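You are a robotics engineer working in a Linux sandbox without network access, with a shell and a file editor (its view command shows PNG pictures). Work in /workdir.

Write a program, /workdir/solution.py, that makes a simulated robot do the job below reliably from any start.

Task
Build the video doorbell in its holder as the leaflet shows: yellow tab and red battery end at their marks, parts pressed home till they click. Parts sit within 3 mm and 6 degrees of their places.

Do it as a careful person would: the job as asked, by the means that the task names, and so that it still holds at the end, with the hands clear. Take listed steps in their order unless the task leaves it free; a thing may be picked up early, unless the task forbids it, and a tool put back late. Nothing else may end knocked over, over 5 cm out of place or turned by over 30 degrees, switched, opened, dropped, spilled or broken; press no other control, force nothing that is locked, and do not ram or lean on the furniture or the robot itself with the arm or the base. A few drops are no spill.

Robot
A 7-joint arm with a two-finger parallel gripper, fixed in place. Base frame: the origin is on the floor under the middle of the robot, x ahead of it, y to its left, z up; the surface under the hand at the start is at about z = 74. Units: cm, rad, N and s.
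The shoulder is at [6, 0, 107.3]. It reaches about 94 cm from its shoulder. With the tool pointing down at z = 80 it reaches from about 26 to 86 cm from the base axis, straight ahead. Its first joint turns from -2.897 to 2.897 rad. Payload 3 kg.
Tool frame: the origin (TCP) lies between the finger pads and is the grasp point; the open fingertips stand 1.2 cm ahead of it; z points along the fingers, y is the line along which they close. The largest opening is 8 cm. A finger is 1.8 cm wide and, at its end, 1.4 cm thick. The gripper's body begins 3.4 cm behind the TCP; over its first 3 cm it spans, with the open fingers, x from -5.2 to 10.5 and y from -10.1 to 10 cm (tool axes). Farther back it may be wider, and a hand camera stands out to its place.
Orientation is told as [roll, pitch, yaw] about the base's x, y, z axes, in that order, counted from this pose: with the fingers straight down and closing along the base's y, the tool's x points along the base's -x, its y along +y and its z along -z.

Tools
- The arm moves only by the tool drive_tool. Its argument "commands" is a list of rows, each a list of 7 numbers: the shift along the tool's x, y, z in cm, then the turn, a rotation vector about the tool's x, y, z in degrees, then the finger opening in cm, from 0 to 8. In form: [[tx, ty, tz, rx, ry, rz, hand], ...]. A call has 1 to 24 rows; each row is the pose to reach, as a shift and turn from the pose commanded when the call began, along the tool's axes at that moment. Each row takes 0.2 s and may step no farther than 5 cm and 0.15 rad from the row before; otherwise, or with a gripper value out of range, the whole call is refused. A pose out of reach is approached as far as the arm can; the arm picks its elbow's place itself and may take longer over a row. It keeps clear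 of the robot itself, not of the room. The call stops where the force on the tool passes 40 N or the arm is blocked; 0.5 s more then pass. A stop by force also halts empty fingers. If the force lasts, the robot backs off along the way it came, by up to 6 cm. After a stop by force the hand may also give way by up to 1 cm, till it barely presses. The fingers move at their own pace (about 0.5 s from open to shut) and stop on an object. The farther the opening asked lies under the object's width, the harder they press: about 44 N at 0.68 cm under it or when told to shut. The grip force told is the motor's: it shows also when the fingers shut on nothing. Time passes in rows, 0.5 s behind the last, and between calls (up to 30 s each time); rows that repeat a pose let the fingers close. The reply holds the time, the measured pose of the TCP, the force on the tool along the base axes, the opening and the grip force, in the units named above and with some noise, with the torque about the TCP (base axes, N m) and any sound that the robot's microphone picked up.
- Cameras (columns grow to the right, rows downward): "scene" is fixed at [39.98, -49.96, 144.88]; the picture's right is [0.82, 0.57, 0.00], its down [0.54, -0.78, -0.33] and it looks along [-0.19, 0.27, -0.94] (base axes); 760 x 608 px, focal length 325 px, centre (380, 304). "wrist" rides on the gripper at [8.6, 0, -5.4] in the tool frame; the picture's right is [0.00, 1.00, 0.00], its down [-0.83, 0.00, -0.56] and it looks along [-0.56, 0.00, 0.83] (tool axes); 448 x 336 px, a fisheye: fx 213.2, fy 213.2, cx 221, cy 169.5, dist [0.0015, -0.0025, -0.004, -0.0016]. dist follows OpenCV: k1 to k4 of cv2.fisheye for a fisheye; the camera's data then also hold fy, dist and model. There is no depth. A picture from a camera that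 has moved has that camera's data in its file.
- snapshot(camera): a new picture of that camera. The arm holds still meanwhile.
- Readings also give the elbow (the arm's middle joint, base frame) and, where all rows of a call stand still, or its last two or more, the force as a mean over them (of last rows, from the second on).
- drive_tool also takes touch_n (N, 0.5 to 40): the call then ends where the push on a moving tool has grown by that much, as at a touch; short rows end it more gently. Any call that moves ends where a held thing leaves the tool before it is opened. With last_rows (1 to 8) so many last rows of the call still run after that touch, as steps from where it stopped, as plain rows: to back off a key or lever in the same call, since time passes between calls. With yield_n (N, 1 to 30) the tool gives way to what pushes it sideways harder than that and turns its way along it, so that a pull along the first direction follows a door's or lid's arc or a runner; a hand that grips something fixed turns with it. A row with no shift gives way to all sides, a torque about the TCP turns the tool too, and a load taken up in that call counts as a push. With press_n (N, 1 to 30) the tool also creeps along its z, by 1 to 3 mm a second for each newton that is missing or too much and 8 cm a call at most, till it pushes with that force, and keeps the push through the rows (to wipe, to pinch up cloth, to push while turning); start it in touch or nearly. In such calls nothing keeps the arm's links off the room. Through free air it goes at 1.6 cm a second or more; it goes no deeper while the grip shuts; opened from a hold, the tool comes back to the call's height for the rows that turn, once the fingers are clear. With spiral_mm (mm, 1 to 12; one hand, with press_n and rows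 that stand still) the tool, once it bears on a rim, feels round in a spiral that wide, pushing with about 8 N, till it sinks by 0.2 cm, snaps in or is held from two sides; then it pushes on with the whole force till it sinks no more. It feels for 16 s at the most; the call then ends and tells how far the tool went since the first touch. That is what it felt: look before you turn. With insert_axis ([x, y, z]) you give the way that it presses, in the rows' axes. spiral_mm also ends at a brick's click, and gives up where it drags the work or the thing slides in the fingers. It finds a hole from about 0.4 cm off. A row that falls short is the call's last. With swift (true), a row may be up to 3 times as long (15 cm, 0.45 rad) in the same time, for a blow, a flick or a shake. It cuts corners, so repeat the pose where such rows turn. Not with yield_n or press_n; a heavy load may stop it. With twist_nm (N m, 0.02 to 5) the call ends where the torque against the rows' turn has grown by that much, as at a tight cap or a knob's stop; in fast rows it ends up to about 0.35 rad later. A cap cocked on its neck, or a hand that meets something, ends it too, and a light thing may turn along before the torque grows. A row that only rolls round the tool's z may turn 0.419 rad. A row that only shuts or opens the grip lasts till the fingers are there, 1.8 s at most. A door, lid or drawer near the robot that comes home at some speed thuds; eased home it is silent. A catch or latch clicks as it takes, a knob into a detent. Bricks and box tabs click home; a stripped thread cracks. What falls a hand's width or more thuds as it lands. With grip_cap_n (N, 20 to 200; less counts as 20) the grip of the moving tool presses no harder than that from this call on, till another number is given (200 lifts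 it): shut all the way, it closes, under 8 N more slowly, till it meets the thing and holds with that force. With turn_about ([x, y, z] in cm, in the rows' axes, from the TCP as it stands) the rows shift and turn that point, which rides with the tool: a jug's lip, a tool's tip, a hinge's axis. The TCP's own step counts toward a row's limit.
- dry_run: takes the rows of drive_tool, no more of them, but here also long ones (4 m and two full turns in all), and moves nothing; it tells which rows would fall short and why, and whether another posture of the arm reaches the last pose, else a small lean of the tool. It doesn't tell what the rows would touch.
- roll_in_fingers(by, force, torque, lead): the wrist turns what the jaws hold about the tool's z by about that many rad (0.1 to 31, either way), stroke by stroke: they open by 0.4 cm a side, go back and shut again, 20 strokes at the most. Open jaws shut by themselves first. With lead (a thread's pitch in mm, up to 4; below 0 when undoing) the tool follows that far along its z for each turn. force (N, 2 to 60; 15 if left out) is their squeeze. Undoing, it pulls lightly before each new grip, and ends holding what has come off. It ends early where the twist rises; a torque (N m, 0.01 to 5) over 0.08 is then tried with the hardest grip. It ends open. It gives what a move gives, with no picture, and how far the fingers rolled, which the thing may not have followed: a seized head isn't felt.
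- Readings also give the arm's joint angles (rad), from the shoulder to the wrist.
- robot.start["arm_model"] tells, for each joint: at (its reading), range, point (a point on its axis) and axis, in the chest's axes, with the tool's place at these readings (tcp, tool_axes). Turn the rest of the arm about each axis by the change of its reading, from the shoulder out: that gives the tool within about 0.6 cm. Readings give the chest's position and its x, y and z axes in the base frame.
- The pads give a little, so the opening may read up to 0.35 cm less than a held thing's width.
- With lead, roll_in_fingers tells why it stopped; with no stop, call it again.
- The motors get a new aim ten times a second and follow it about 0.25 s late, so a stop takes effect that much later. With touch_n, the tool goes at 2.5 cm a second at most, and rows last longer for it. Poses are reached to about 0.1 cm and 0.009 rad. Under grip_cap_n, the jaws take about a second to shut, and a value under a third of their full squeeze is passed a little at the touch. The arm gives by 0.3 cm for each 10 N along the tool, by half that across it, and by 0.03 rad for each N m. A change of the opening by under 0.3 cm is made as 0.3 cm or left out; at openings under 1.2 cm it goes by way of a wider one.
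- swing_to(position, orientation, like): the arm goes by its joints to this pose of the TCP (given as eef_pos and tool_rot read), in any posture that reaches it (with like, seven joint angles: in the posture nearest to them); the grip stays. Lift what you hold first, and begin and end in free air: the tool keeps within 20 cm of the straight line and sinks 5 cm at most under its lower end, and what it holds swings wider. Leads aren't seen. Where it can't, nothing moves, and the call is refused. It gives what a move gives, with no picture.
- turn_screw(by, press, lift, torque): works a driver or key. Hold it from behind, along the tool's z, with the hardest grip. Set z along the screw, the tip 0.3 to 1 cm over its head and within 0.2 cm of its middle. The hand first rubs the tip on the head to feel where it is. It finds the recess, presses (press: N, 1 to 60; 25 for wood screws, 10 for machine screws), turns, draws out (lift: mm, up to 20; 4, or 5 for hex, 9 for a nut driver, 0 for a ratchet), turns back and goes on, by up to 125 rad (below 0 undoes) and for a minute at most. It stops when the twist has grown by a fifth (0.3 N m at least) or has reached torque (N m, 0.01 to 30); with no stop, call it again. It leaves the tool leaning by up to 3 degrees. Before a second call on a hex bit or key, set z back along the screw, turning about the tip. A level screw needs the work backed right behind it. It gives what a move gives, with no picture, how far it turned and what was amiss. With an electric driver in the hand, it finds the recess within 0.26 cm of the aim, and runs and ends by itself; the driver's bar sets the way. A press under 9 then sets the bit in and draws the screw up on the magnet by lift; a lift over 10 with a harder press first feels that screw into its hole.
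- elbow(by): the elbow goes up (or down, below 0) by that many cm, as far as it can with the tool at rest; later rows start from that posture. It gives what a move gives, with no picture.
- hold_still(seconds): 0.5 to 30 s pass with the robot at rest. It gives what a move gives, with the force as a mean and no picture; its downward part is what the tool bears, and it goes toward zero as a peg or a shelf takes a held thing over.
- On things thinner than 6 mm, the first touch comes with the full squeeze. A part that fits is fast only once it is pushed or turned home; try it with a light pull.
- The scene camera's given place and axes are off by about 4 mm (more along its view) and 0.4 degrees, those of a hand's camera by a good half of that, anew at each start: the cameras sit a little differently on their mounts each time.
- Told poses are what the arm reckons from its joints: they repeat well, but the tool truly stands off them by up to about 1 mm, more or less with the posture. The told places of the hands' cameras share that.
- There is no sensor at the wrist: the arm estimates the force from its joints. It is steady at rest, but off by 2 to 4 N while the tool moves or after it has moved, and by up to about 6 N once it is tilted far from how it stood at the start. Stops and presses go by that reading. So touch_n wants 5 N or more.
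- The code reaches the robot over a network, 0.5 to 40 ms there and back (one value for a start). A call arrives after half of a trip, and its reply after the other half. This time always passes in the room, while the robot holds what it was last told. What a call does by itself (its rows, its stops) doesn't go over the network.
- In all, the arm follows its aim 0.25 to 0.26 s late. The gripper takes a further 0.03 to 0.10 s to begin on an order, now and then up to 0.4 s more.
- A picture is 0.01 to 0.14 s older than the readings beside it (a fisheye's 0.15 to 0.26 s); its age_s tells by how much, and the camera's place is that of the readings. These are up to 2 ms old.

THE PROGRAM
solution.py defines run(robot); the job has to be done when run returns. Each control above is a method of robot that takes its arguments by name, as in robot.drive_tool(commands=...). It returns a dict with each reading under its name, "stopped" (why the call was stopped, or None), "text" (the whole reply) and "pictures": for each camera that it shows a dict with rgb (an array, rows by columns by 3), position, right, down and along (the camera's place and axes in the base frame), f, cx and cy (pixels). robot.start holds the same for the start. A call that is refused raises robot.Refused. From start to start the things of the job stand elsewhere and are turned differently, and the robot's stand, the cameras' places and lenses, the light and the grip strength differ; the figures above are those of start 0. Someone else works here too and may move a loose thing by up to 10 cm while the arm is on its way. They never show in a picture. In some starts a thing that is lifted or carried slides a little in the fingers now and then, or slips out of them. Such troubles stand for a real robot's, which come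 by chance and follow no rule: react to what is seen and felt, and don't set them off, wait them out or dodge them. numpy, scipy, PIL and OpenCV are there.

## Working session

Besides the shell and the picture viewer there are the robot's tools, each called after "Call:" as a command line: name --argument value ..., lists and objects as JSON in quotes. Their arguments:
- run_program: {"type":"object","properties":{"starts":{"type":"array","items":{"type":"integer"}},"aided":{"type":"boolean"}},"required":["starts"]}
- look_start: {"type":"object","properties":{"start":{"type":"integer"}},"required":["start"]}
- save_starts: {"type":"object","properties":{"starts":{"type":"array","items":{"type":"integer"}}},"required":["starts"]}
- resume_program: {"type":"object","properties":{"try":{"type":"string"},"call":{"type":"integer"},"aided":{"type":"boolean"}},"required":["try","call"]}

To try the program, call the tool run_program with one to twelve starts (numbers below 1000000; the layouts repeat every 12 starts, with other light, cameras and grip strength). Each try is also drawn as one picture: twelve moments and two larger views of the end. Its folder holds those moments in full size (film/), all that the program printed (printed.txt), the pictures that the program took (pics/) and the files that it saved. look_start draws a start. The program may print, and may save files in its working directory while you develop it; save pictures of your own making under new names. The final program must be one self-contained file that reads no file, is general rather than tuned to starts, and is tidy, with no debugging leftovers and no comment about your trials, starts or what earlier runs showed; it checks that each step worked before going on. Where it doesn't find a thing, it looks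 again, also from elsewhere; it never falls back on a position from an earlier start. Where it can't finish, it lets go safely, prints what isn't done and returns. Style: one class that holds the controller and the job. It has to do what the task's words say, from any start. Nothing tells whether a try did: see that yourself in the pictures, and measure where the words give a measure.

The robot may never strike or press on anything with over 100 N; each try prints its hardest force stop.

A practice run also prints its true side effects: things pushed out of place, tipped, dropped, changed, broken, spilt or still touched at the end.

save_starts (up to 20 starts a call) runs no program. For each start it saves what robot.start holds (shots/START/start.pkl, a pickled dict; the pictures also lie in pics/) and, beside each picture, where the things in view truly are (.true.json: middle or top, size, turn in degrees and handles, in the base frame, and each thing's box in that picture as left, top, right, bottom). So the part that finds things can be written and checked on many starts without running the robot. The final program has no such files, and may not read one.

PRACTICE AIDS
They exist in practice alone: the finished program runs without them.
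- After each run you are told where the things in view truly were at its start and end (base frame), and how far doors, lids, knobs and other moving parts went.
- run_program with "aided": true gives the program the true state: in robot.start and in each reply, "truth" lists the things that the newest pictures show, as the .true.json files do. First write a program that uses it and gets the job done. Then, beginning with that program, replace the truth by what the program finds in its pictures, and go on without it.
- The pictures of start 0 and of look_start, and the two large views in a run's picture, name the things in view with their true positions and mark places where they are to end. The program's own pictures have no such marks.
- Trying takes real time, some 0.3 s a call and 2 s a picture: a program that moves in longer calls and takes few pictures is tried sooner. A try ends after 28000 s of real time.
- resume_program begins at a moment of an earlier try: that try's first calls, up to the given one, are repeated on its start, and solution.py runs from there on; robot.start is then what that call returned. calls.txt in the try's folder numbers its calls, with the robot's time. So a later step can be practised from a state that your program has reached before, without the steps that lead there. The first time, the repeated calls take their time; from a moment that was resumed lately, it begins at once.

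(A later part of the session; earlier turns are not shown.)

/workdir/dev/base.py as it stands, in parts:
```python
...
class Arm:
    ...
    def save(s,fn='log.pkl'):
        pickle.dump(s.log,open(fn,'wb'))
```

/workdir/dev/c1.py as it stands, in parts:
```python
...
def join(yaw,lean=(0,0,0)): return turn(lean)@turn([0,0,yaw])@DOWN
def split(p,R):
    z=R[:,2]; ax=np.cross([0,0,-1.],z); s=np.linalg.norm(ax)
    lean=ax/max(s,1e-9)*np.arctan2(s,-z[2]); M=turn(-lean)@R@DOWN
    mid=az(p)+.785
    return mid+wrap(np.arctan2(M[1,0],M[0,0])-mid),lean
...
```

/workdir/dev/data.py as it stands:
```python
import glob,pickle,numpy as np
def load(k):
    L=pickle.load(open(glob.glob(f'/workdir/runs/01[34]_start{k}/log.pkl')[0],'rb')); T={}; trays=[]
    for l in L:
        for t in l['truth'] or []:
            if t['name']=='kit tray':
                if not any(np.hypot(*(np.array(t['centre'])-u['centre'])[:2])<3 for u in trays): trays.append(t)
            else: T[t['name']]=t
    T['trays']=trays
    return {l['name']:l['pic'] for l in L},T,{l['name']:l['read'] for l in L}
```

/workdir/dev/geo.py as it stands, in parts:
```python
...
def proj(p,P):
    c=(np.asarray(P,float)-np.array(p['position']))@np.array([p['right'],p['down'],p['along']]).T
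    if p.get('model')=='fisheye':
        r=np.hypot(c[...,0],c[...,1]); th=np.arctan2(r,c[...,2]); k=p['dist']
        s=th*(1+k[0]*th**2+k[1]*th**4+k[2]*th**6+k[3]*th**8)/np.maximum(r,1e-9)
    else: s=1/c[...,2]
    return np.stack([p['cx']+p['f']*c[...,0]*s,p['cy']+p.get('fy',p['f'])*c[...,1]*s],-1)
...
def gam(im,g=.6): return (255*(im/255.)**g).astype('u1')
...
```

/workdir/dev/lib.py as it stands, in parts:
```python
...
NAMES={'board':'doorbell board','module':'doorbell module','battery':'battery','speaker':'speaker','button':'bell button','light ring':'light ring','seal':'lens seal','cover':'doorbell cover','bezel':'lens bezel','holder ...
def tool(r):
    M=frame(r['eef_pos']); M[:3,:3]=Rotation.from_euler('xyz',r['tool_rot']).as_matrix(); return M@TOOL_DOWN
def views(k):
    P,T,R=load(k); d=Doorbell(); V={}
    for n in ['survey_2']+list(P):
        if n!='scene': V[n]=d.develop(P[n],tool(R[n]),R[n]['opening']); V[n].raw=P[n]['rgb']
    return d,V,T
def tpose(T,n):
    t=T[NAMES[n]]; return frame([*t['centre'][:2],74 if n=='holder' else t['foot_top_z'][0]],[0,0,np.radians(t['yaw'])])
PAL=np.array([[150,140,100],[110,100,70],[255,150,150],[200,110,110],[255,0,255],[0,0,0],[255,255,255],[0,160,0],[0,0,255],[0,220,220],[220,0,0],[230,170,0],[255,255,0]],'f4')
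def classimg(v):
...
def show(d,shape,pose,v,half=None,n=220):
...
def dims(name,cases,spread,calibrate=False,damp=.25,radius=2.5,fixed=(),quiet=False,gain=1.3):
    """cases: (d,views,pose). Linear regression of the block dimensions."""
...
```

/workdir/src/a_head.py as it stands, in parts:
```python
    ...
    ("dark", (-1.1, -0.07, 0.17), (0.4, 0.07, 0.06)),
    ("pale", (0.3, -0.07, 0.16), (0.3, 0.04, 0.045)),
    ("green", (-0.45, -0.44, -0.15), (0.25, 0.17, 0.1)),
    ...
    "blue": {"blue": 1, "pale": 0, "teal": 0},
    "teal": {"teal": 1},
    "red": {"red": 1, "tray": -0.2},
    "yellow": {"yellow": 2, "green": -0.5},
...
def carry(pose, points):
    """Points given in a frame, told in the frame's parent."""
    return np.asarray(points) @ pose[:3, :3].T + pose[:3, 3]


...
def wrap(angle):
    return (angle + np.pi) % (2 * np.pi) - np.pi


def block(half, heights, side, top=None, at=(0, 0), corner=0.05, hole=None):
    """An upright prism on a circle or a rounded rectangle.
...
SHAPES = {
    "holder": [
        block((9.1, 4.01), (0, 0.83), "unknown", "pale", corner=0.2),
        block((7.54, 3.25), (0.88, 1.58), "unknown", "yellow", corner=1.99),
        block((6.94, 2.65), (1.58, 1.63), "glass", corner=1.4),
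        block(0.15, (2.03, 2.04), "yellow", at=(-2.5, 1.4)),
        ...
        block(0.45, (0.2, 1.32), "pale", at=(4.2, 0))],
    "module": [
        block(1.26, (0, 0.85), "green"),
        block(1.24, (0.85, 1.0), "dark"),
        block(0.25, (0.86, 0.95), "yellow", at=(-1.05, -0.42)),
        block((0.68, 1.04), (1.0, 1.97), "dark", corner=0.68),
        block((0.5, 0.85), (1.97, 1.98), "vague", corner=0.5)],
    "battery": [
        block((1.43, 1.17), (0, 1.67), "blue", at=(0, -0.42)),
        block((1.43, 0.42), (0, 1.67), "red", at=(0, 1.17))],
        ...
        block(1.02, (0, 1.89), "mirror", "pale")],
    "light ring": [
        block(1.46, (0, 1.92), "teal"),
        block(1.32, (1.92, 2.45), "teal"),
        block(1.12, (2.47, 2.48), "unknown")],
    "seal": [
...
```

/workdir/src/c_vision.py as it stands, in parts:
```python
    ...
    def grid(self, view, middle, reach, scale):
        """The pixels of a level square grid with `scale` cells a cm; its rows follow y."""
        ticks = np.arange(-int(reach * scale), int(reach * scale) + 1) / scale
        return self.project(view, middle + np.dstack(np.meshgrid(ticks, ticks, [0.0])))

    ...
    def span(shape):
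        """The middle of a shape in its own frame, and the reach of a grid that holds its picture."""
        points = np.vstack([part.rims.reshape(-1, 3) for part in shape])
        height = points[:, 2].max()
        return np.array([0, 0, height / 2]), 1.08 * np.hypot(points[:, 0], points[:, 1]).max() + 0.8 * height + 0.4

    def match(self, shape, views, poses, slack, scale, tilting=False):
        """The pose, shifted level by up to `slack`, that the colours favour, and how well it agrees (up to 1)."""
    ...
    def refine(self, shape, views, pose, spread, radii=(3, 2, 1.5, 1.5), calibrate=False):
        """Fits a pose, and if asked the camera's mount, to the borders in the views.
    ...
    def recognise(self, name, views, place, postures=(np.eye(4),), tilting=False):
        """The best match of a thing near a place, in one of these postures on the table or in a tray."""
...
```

View /workdir/v/a.png

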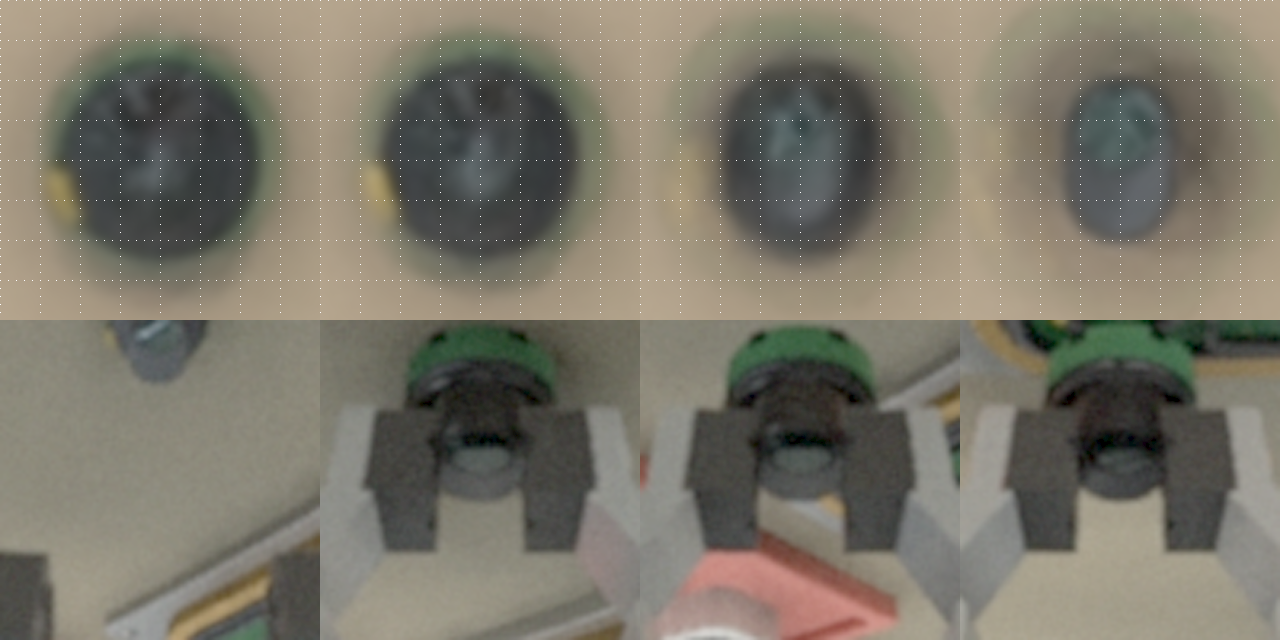

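```bash
cd /workdir/dev; python - <<'E'
p='../src/a_head.py'; s=open(p).read()
s=s.replace('''    ("pale", (0.3, -0.07, 0.16)''','''    ("dark", (-1.5, 0.2, 0.18), (0.35, 0.13, 0.04)),
    ("pale", (0.3, -0.07, 0.16)''')
s=s.replace('''        block(0.25, (0.86, 0.95), "yellow", at=(-1.05, -0.42)),
        block((0.68, 1.04), (1.0, 1.97), "dark", corner=0.68),
        block((0.5, 0.85), (1.97, 1.98), "vague", corner=0.5)],''','''        block((0.15, 0.3), (0.7, 0.95), "yellow", at=(-1.2, -0.42), corner=0.1),
        block((0.68, 1.04), (1.0, 1.97), "dark", corner=0.68),
        block(0.42, (1.97, 1.98), "glass", at=(0, 0.35))],''')
s=s.replace('''        block(1.46, (0, 1.92), "teal"),
        block(1.32, (1.92, 2.45), "teal"),
        block(1.12, (2.47, 2.48), "unknown")],''','''        block(1.3, (-0.02, -0.01), "vague"),
        block(1.46, (0, 1.92), "teal", hole=(0.3, 0)),
        block(1.32, (1.92, 2.45), "teal", hole=(0.16, 1.92))],''')
s=s.replace('''"teal": {"teal": 1},''','''"teal": {"teal": 1, "dark": 0, "pale": 0},''')
open(p,'w').write(s)
p='lib.py'; s=open(p).read()
s=s.replace("[0,0,0],[255,255,255]","[0,0,0],[60,0,0],[255,255,255]")
open(p,'w').write(s)
E
cat > q4.py <<'E'
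from lib import *
F=pickle.load(open('fits.pkl','rb')); D={}
for k in range(12,24):
    d,V,T=views(k); d.mount=F[k]['mount']; D[k]=d,V,T
n='module'
for it in range(4):
    cases=[]
    for k,(d,V,T) in D.items():
        p=tpose(T,n); p[:3,3]=F[k][n][:3,3]; vs=[V[f'{NAMES[n]}_{i}'] for i in (0,1)]
        p,s=d.refine(SHAPES[n],vs,p,[.5,.5,.1,.002,.002,.002],radii=(4,3,2,1.5,1.5)); cases.append((d,vs,p))
    dims(n,cases,[.5,.5,.1,.002,.002,.005],fixed=[(0,3)],quiet=it not in(0,3))
E=[]
for (d,vs,p),k in zip(cases,D):
    m=d.recognise(n,vs,p[:3,3]+[0,0,1]); q,s=d.refine(SHAPES[n],vs,m.pose,[.5,.5,.3,.002,.002,.3],radii=(4,3,2,1.5,1.5,1.5))
    y=lambda M:np.degrees(wrap(np.arctan2(M[1,0],M[0,0])-np.radians(D[k][2][NAMES[n]]['yaw'])))
    E.append([m.agreement,s,y(m.pose),y(q)])
print(np.round(E,2).T)
save('../v/a.png',grid([show(d,SHAPES[n],p,v,2) for d,vs,p in cases for v in vs],6))
E
python q4.py
```

```text
module median miss 0.47
   0 green 624 hx=1.26+0.00 z0=0.00+0.00 z1=0.85+0.02
   1 dark 761 hx=1.24+0.01 z0=0.85+0.02 z1=1.00-0.10
   2 yellow 128 hx=0.15+0.00 hy=0.30+0.00 z0=0.70+0.06 z1=0.95-0.08 x=-1.20+0.01 y=-0.42-0.02
   3 dark 304 hx=0.68+0.01 hy=1.04+0.02 r=0.68+0.02 z1=1.97-0.05
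   4 glass 257 hx=0.42+0.02 z1=1.98-0.04 x=0.00+0.01 y=0.35+0.02
module median miss 0.38
   0 green 621 hx=1.27+0.00 z0=0.00+0.00 z1=0.88+0.00
   1 dark 583 hx=1.25-0.00 z1=0.83-0.00
   2 yellow 68 hx=0.18+0.01 hy=0.31-0.00 z1=0.74-0.02 x=-1.14+0.01 y=-0.44+0.00
   3 dark 329 hx=0.71-0.00 hy=1.08+0.00 r=0.71+0.01 z1=1.86-0.00
   4 glass 342 hx=0.48+0.01 z1=1.81-0.02 x=0.02+0.00 y=0.41-0.00
[[ 0.5   0.53  0.5   0.6   0.53  0.61  0.52  0.57  0.57  0.57  0.59  0.57]
 [ 0.7   0.73  0.73  0.75  0.78  0.75  0.82  0.86  0.61  0.82  0.84  0.82]
 [-0.71  3.43  3.14 -0.86 -9.71  8.14  9.43 -5.57 -8.86 -8.14 -3.71 -5.43]
 [-4.66 -1.19  1.57  1.36  0.91 -1.77 -1.27 -0.72  1.78 -3.49 -0.24 -2.05]]
```

View /workdir/v/a.png

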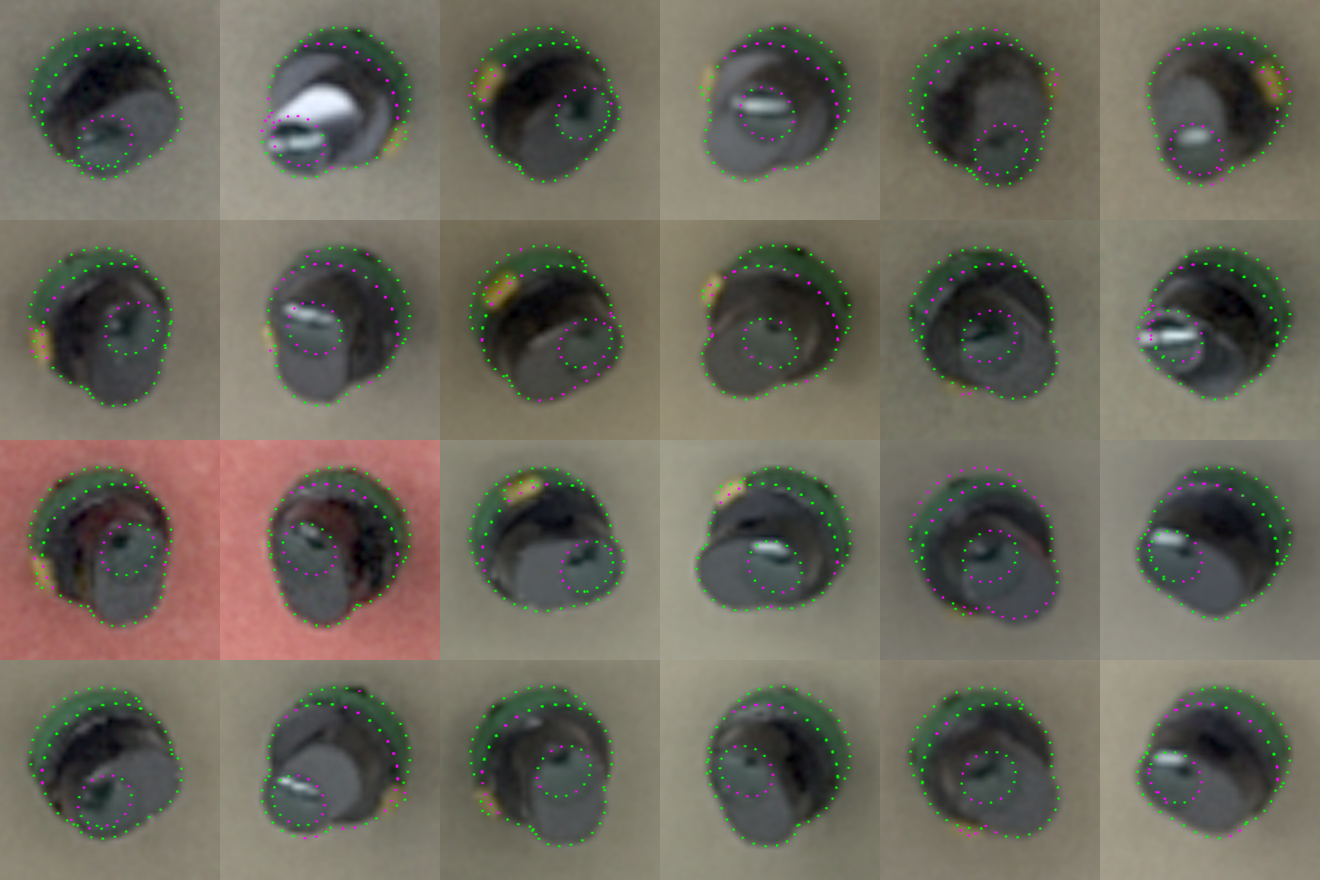

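```bash
cd /workdir/dev; python - <<'E'
p='../src/a_head.py'; s=open(p).read()
a=s.index('    "module": [\n'); b=s.index('    "battery": [\n')
s=s[:a]+'''    "module": [
        block(1.27, (0, 0.88), "green", "dark"),
        block((0.15, 0.31), (0.72, 0.89), "yellow", at=(-1.16, -0.44), corner=0.1),
        block((0.69, 1.06), (0.9, 1.92), "dark", corner=0.69),
        block(0.46, (1.92, 1.93), "glass", at=(0, 0.39))],
'''+s[b:]
open(p,'w').write(s)
E
cat > q5.py <<'E'
from lib import *
F=pickle.load(open('fits.pkl','rb')); D={}
for k in range(12,24):
    d,V,T=views(k); d.mount=F[k]['mount']; D[k]=d,V,T
for n in (sys.argv[1].split(',') if len(sys.argv)>1 else list(NAMES)[:-1]):
    E=[]; sh=SHAPES[n]; cases=[]
    for k,(d,V,T) in D.items():
        t=T[NAMES[n]]; vs=[V[f'{NAMES[n]}_{i}'] for i in (0,1)]; core,reach=d.span(sh); row=[t['tilt']]
        for tilting in (0,1):
            m=d.recognise(n,vs,np.array(t['centre']),tilting=tilting); a=.2 if tilting else .003
            p,s=d.refine(sh,vs,m.pose,[.5,.5,.5,a,a,.2],radii=(4,3,2,1.5,1.5))
            g=d.match(sh,vs,[p],0,min(16,100/reach)).agreement; c=carry(p,core)
            row+=[g,s,np.hypot(*(c-t['centre'])[:2]),c[2]-t['centre'][2] if t['tilt'] else p[2,3]-t['foot_top_z'][0],np.degrees(np.arccos(min(1,p[2,2])))]
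            if not tilting and not t['tilt']: cases.append((d,vs,p))
        E.append(row)
    print(n)
    for nm,r in zip('true agr sup xy z tilt Tagr Tsup Txy Tz Ttilt'.split(),np.array(E).T):
        if nm!='tilt' and r.any(): print('  %-5s'%nm,' '.join(f'{x:5.{0 if nm in("true","Ttilt") else 2}f}' for x in r))
    if n in('light ring','seal'): dims(n,cases,[.5,.5,.1,.002,.002,.005],fixed=[(1,3)])
E
python q5.py
```

```text
board
  true      0     0     0     5     0     0     6     0     5     9    12     0
  agr    0.33  0.68  0.69  0.62  0.45  0.74  0.62  0.28  0.56  0.41  0.57  0.73
  sup    0.46  0.81  0.78  0.60  0.33  0.89  0.65  0.46  0.54  0.42  0.57  0.84
  xy     0.38  0.15  0.13  0.24  0.75  0.09  0.19  0.80  0.08  0.32  0.28  0.22
  z     -0.69 -0.02  0.08 -0.13 -0.62  0.00 -0.26 -0.76 -0.37 -1.05 -0.22  0.02
  Tagr   0.67  0.68  0.69  0.67  0.72  0.75  0.69  0.66  0.72  0.73  0.60  0.73
  Tsup   0.85  0.80  0.79  0.88  0.85  0.89  0.85  0.85  0.86  0.85  0.70  0.84
  Txy    0.20  0.15  0.13  0.14  0.20  0.09  0.17  0.18  0.12  0.16  0.30  0.22
  Tz     0.03 -0.02  0.06  0.01  0.07  0.01  0.00  0.02  0.03 -0.09 -0.46  0.02
  Ttilt     1     1     1     5     1     0     6     0     5     9    11     0
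module
  agr    0.53  0.59  0.57  0.64  0.61  0.64  0.57  0.65  0.59  0.61  0.62  0.59
  sup    0.74  0.78  0.80  0.79  0.83  0.75  0.84  0.89  0.70  0.86  0.87  0.80
  xy     0.12  0.05  0.07  0.11  0.16  0.13  0.15  0.14  0.12  0.11  0.14  0.25
  z      0.04  0.01  0.01  0.01 -0.02 -0.00 -0.01  0.02 -0.08  0.01  0.12  0.12
  Tagr   0.52  0.60  0.57  0.64  0.62  0.65  0.57  0.64  0.59  0.62  0.63  0.60
  Tsup   0.74  0.81  0.80  0.80  0.82  0.75  0.87  0.89  0.67  0.84  0.88  0.79
  Txy    0.11  0.05  0.07  0.12  0.16  0.11  0.16  0.14  0.13  0.11  0.13  0.25
  Tz     0.06 -0.00  0.01 -0.01 -0.02  0.01 -0.00  0.03 -0.04 -0.02  0.14  0.12
  Ttilt     1     2     2     3     1     3     1     2     4     2     2     2
battery
  agr    0.68  0.71  0.75  0.77  0.87  0.84  0.87  0.75  0.87  0.86  0.70  0.87
  sup    0.83  0.89  0.88  0.84  0.93  0.86  0.94  0.95  0.88  0.93  0.87  0.88
  xy     0.07  0.06  0.11  0.19  0.22  0.15  0.09  0.17  0.18  0.21  0.15  0.15
  z      0.02 -0.03  0.01  0.07 -0.03 -0.01  0.11 -0.01 -0.09  0.00  0.05 -0.06
  Tagr   0.68  0.72  0.76  0.78  0.87  0.84  0.87  0.75  0.87  0.86  0.71  0.87
  Tsup   0.84  0.91  0.88  0.81  0.98  0.86  0.89  0.95  0.89  0.92  0.89  0.88
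  Txy    0.06  0.07  0.12  0.18  0.24  0.14  0.12  0.17  0.17  0.21  0.17  0.14
  Tz     0.02 -0.03  0.01  0.07 -0.03 -0.01  0.09 -0.00 -0.09  0.01  0.06 -0.05
  Ttilt     1     1     1     4     3     1     3     1     2     2     3     1
speaker
  agr    0.44  0.44  0.56  0.45  0.65  0.63  0.59  0.62  0.61  0.47  0.31  0.60
  sup    0.92  0.82  0.92  0.78  0.90  0.90  0.89  0.83  0.89  0.86  0.94  0.88
  xy     0.08  0.12  0.11  0.15  0.20  0.15  0.19  0.14  0.14  0.17  0.16  0.25
  z     -0.01  0.01  0.04 -0.01  0.02 -0.01  0.05 -0.14 -0.03  0.12  0.05  0.04
  Tagr   0.44  0.45  0.58  0.45  0.63  0.62  0.58  0.60  0.59  0.47  0.33  0.59
  Tsup   0.89  0.89  0.89  0.77  0.84  0.89  0.92  0.83  0.89  0.89  0.93  0.92
  Txy    0.05  0.21  0.18  0.14  0.30  0.15  0.14  0.07  0.20  0.19  0.19  0.31
  Tz    -0.01 -0.02  0.03 -0.01  0.03 -0.01  0.03 -0.14 -0.02  0.11  0.04  0.04
  Ttilt     2     6     6     1     7     1     5     5     6     2     6     4
button
  true     28     0     0     0     0     0     0     0     0    27     0     0
  agr    0.66  0.86  0.81  0.89  0.91  0.84  0.84  0.88  0.87  0.60  0.89  0.85
  sup    0.70  0.94  0.94  0.90  0.92  0.87  0.89  0.95  0.97  0.66  0.97  0.97
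  xy     0.43  0.04  0.05  0.19  0.21  0.20  0.10  0.08  0.15  0.18  0.20  0.18
  z     -0.50 -0.04  0.06  0.02 -0.02  0.01 -0.06 -0.04 -0.07 -0.47  0.03  0.08
  Tagr   0.67  0.85  0.81  0.89  0.90  0.81  0.83  0.87  0.87  0.60  0.89  0.85
  Tsup   0.61  0.95  0.97  0.95  0.95  0.83  0.94  0.92  1.00  0.92  0.98  0.98
  Txy    0.88  0.08  0.04  0.26  0.21  0.14  0.07  0.11  0.23  0.15  0.27  0.22
  Tz    -0.46 -0.02  0.05  0.07 -0.04 -0.00 -0.05 -0.07 -0.05 -0.13  0.02  0.07
  Ttilt    31     4     4     5     6     5     3     6     6    19     8     4
light ring
  agr    0.43  0.57  0.53  0.42  0.64  0.52  0.57  0.42  0.59  0.66  0.56  0.41
  sup    0.74  0.50  0.51  0.53  0.49  0.50  0.61  0.64  0.59  0.61  0.59  0.48
  xy     0.22  0.12  0.20  0.23  0.23  0.25  0.10  0.20  0.27  0.22  0.32  0.35
  z     -0.36 -0.41 -0.43 -0.28 -0.28 -0.41 -0.34 -0.25 -0.28 -0.20 -0.44 -0.04
  Tagr   0.42  0.55  0.55  0.41  0.64  0.50  0.54  0.43  0.57  0.67  0.58  0.45
  Tsup   0.74  0.56  0.61  0.68  0.60  0.59  0.58  0.75  0.70  0.65  0.60  0.48
  Txy    0.23  0.17  0.16  0.12  0.19  0.12  0.05  0.12  0.21  0.21  0.22  0.25
  Tz    -0.37 -0.25 -0.33 -0.21 -0.24 -0.29 -0.26 -0.19 -0.24 -0.16 -0.28 -0.06
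  Ttilt     2     9     9     8     6     9     9     7     8     5     8     7
light ring median miss 0.86
   0 vague 0 
   1 teal 882 hx=1.46-0.03 z0=0.00+0.00 z1=1.92+0.01
   2 teal 432 hx=1.32-0.03 z1=2.45-0.02
   3 teal 0 
   4 teal 0 
seal
  agr    0.56  0.51  0.38  0.53  0.44  0.47  0.49  0.58  0.57  0.57  0.54  0.43
  sup    0.78  0.79  0.76  0.89  0.82  0.87  0.88  0.84  0.83  0.80  0.83  0.66
  xy     0.14  0.07  0.13  0.20  0.11  0.18  0.03  0.14  0.15  0.09  0.22  0.17
  z      0.01  0.03 -0.07  0.07 -0.06 -0.01  0.07  0.05  0.03  0.05  0.08  0.14
  Tagr   0.54  0.52  0.38  0.53  0.42  0.43  0.51  0.56  0.55  0.54  0.52  0.41
  Tsup   0.78  0.87  0.77  0.84  0.88  0.84  0.89  0.86  0.82  0.76  0.85  0.70
  Txy    0.13  0.08  0.11  0.20  0.11  0.13  0.04  0.14  0.16  0.09  0.22  0.17
  Tz    -0.00  0.01 -0.09  0.07 -0.08 -0.05  0.06  0.04 -0.00 -0.00  0.05  0.05
  Ttilt     3     4     5     3     5     6     3     3     5     6     4     7
seal median miss 0.34
   0 around 147 hx=1.30+0.01 z1=-0.01+0.19
   1 dark 1231 hx=1.58+0.00 z0=0.00-0.00 z1=1.63-0.04
   2 dark 657 hx=1.36-0.01 z0=0.00+0.12 z1=1.63-0.18
cover
  agr    0.86  0.86  0.89  0.86  0.87  0.85  0.83  0.85  0.86  0.86  0.86  0.82
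  sup    0.99  0.98  0.93  0.94  0.96  0.96  0.89  0.90  0.92  0.96  0.97  0.91
  xy     0.07  0.06  0.10  0.25  0.16  0.14  0.08  0.18  0.19  0.16  0.11  0.22
  z     -0.02 -0.01 -0.00 -0.01  0.04 -0.01 -0.00 -0.01 -0.10 -0.06  0.04  0.07
  Tagr   0.86  0.86  0.89  0.86  0.87  0.86  0.83  0.85  0.86  0.86  0.86  0.83
  Tsup   0.99  0.98  0.94  0.94  0.96  0.96  0.89  0.90  0.93  0.96  0.97  0.90
  Txy    0.07  0.07  0.11  0.25  0.16  0.15  0.08  0.18  0.19  0.16  0.11  0.21
  Tz    -0.02 -0.01 -0.01 -0.01  0.04 -0.00 -0.00 -0.01 -0.10 -0.06  0.04  0.08
  Ttilt     0     0     1     1     0     0     0     0     0     1     0     1
bezel
  agr    0.61  0.61  0.57  0.63  0.56  0.63  0.64  0.64  0.64  0.65  0.65  0.60
  sup    0.96  0.87  0.89  0.94  0.93  0.98  0.96  0.99  0.93  0.88  0.98  0.94
  xy     0.14  0.11  0.14  0.15  0.21  0.07  0.11  0.17  0.15  0.18  0.07  0.17
  z      0.02 -0.01  0.04  0.01 -0.01 -0.02 -0.01 -0.03  0.02 -0.05  0.04  0.03
  Tagr   0.62  0.61  0.58  0.63  0.57  0.64  0.65  0.64  0.64  0.64  0.66  0.61
  Tsup   0.95  0.85  0.88  0.96  0.94  0.99  0.97  0.94  0.94  0.90  0.95  0.95
  Txy    0.13  0.11  0.13  0.13  0.21  0.07  0.12  0.16  0.15  0.17  0.07  0.18
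  Tz     0.04 -0.02  0.06  0.02 -0.01 -0.02 -0.01 -0.03  0.02 -0.05  0.05  0.04
  Ttilt     2     2     3     2     1     1     2     1     2     5     2     2
```

```bash
cd /workdir/dev; cat > q6.py <<'E'
from lib import *
F=pickle.load(open('fits.pkl','rb')); ims=[]
for k in (12,13,14,16,17,21):
    d,V,T=views(k); d.mount=F[k]['mount']; n='light ring'; vs=[V[f'{NAMES[n]}_{i}'] for i in (0,1)]
    p,s=d.refine(SHAPES[n],vs,tpose(T,n),[.5,.5,.003,.003,.003,.2],radii=(4,3,2,1.5,1.5)); ims+=[show(d,SHAPES[n],p,v,2.3) for v in vs]
for k in (12,21):
    d,V,T=views(k); d.mount=F[k]['mount']; n='button'; vs=[V[f'{NAMES[n]}_{i}'] for i in (0,1)]
    ims+=[show(d,SHAPES[n],F[k][n],v,2.6) for v in vs]; print(T['bell button'],carry(np.linalg.inv(F[k]['holder']),T['bell button']['centre']))
L={l['name']:l for l in pickle.load(open('../runs/009_start1/log.pkl','rb'))}
for s in ('light ring_held','bell button_held'):
    im=L[s]['pic']['rgb']; c=(221,245)
    ims.append(gam(cv2.resize(im[c[1]-55:c[1]+55,c[0]-55:c[0]+55],(220,220),interpolation=cv2.INTER_CUBIC),.65))
save('../v/a.png',grid(ims,6))
E
python q6.py
```

```text
{'name': 'bell button', 'centre': [33.2, -57.6, 75.3], 'size': [2.2, 2.2, 1.9], 'yaw': -71.0, 'tilt': 28, 'foot_top_z': [73.8, 76.8]} [10.23064533  3.35971178  1.32209905]
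{'name': 'bell button', 'centre': [59.5, -7.3, 75.3], 'size': [2.2, 2.2, 1.9], 'yaw': -70.0, 'tilt': 27, 'foot_top_z': [73.8, 76.8]} [10.45200601 -1.19146447  1.31877561]
```

View /workdir/v/a.png

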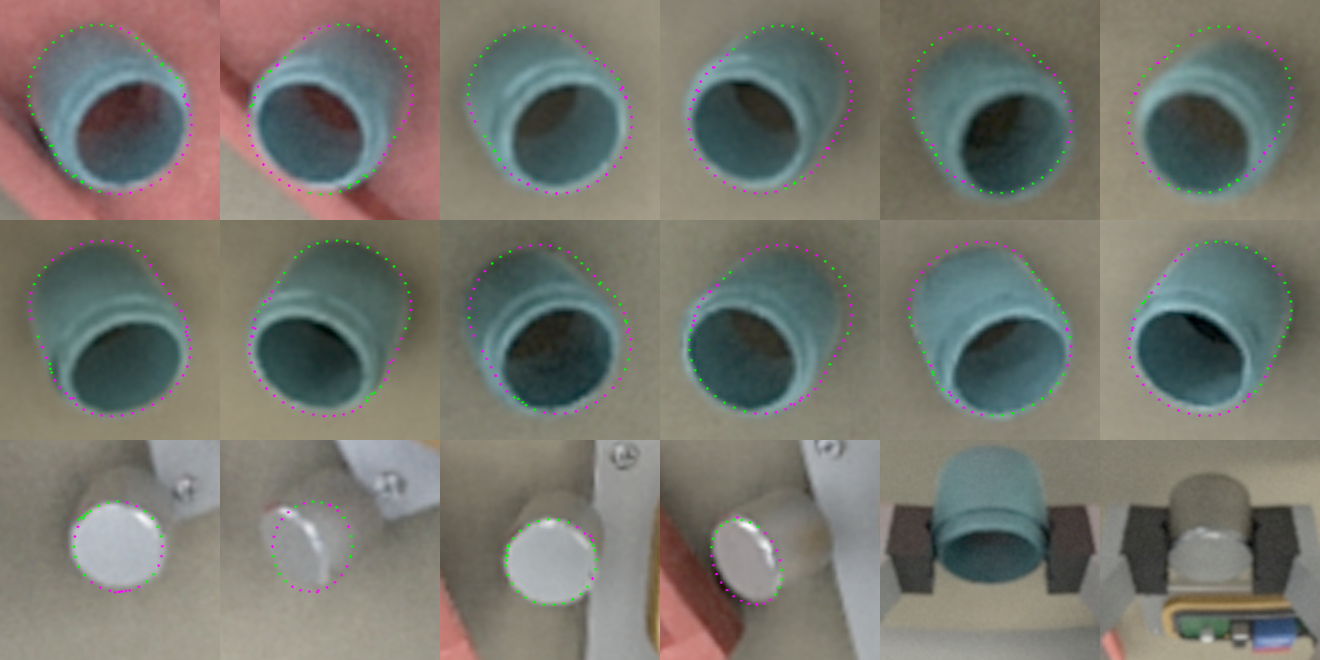

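```bash
cd /workdir/dev; python - <<'E'
p='../src/a_head.py'; s=open(p).read()
s=s.replace('''        block(1.3, (-0.02, -0.01), "vague"),
        block(1.46, (0, 1.92), "teal", hole=(0.3, 0)),
        block(1.32, (1.92, 2.45), "teal", hole=(0.16, 1.92))],''','''        block(1.43, (0, 1.92), "teal"),
        block(1.32, (1.92, 2.43), "teal"),
        block(1.13, (2.43, 2.44), "bore")],''')
s=s.replace('''    "red": {''','''    "bore": {"teal": 0.7, "dark": 0.3, "ground": 0, "tray": 0, "red": 0, "green": 0, "pale": 0},
    "red": {''')
open(p,'w').write(s)
E
python q5.py "light ring"
cat > q7.py <<'E'
from lib import *
from geo import proj
ims=[]
for k in range(12,24):
    s=pickle.load(open(f'../shots/{k}/start.pkl','rb')); p=s['pictures']['scene']; M=tool(s)
    im=cv2.resize(p['rgb'],None,fx=2,fy=2,interpolation=cv2.INTER_CUBIC)
    for z in(-3.4,-6.4):
        P=[(-5.2,-6,z),(-3.4,-10.1,z),(3.4,-10.1,z),(10.5,-5,z),(10.5,5,z),(3.4,10.1,z),(-3.4,10.1,z),(-5.2,6,z)]
        cv2.polylines(im,[np.int32(proj(p,carry(M,P))*2)],True,(255,0,0) if z>-4 else (0,255,0),1)
    c=np.int32(proj(p,carry(M,[2,0,-5]))*2); im=np.pad(im,((300,300),(300,300),(0,0))); ims.append(im[c[1]+140:c[1]+460,c[0]+140:c[0]+460])
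save('../v/a.png',grid(ims,4))
E
ls ../shots | tr '\n' ' '; python q7.py
```

```text
light ring
  agr    0.44  0.58  0.56  0.45  0.62  0.54  0.58  0.44  0.59  0.63  0.60  0.50
  sup    0.83  0.65  0.77  0.82  0.60  0.59  0.64  0.86  0.73  0.71  0.75  0.66
  xy     0.08  0.10  0.12  0.14  0.15  0.14  0.12  0.06  0.17  0.18  0.19  0.25
  z     -0.02 -0.01 -0.05  0.05 -0.02  0.01  0.06  0.05 -0.02  0.03 -0.02  0.08
  Tagr   0.44  0.58  0.56  0.45  0.62  0.54  0.57  0.44  0.59  0.63  0.59  0.48
  Tsup   0.84  0.64  0.72  0.82  0.68  0.58  0.65  0.88  0.76  0.74  0.74  0.69
  Txy    0.08  0.10  0.08  0.14  0.16  0.14  0.14  0.07  0.17  0.18  0.18  0.26
  Tz    -0.02 -0.01 -0.05  0.06 -0.02  0.00  0.06  0.05 -0.02  0.03 -0.03  0.07
  Ttilt     0     1     2     0     2     2     2     1     1     1     1     3
light ring median miss 0.47
   0 teal 965 hx=1.43+0.02 z0=0.00+0.09 z1=1.92-0.03
   1 teal 476 hx=1.32+0.03 z0=1.92-0.00 z1=2.43-0.17
   2 bore 768 hx=1.13-0.01 z1=2.44+0.02
0 1 10 11 2 3 4 5 6 7 8 9 Traceback (most recent call last):
  File "/workdir/dev/q7.py", line 5, in <module>
    s=pickle.load(open(f'../shots/{k}/start.pkl','rb')); p=s['pictures']['scene']; M=tool(s)
                  ~~~~^^^^^^^^^^^^^^^^^^^^^^^^^^^^^^^^
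FileNotFoundError: [Errno 2] No such file or directory: '../shots/12/start.pkl'
```

View /workdir/v/a.png

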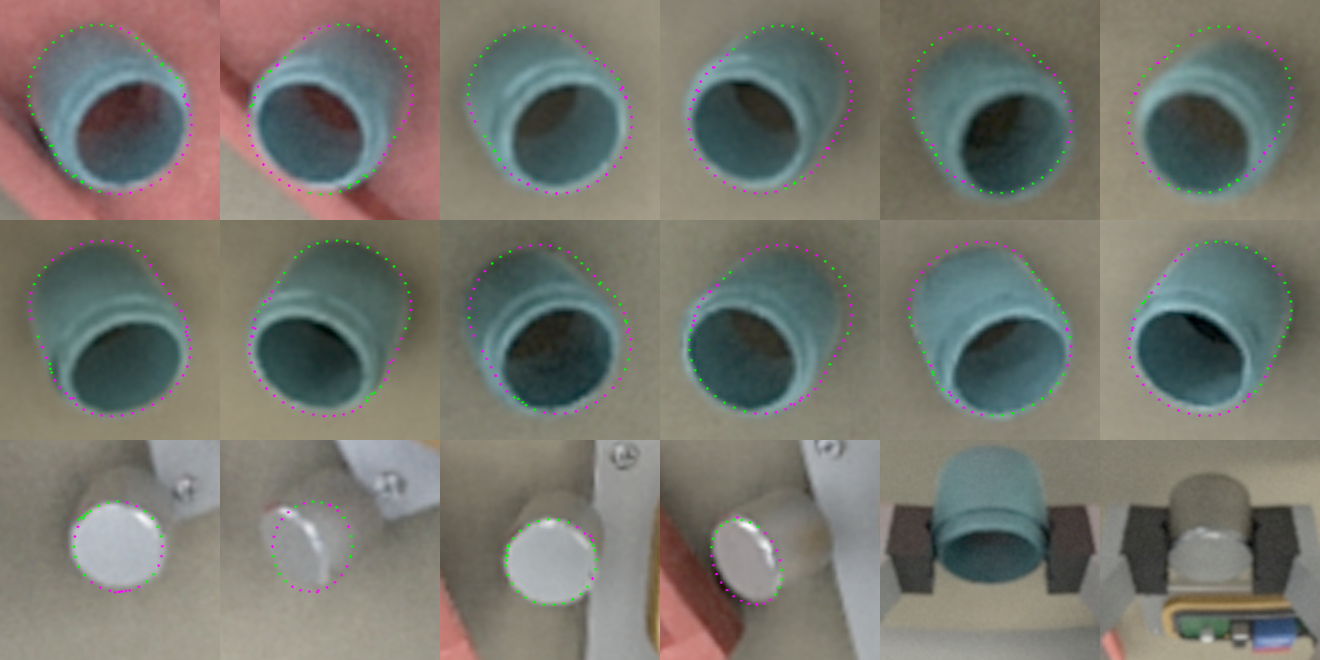

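```bash
cd /workdir/dev; sed -i 's/range(12,24)/range(12)/' q7.py; python q7.py
```

```text
(no output)
```

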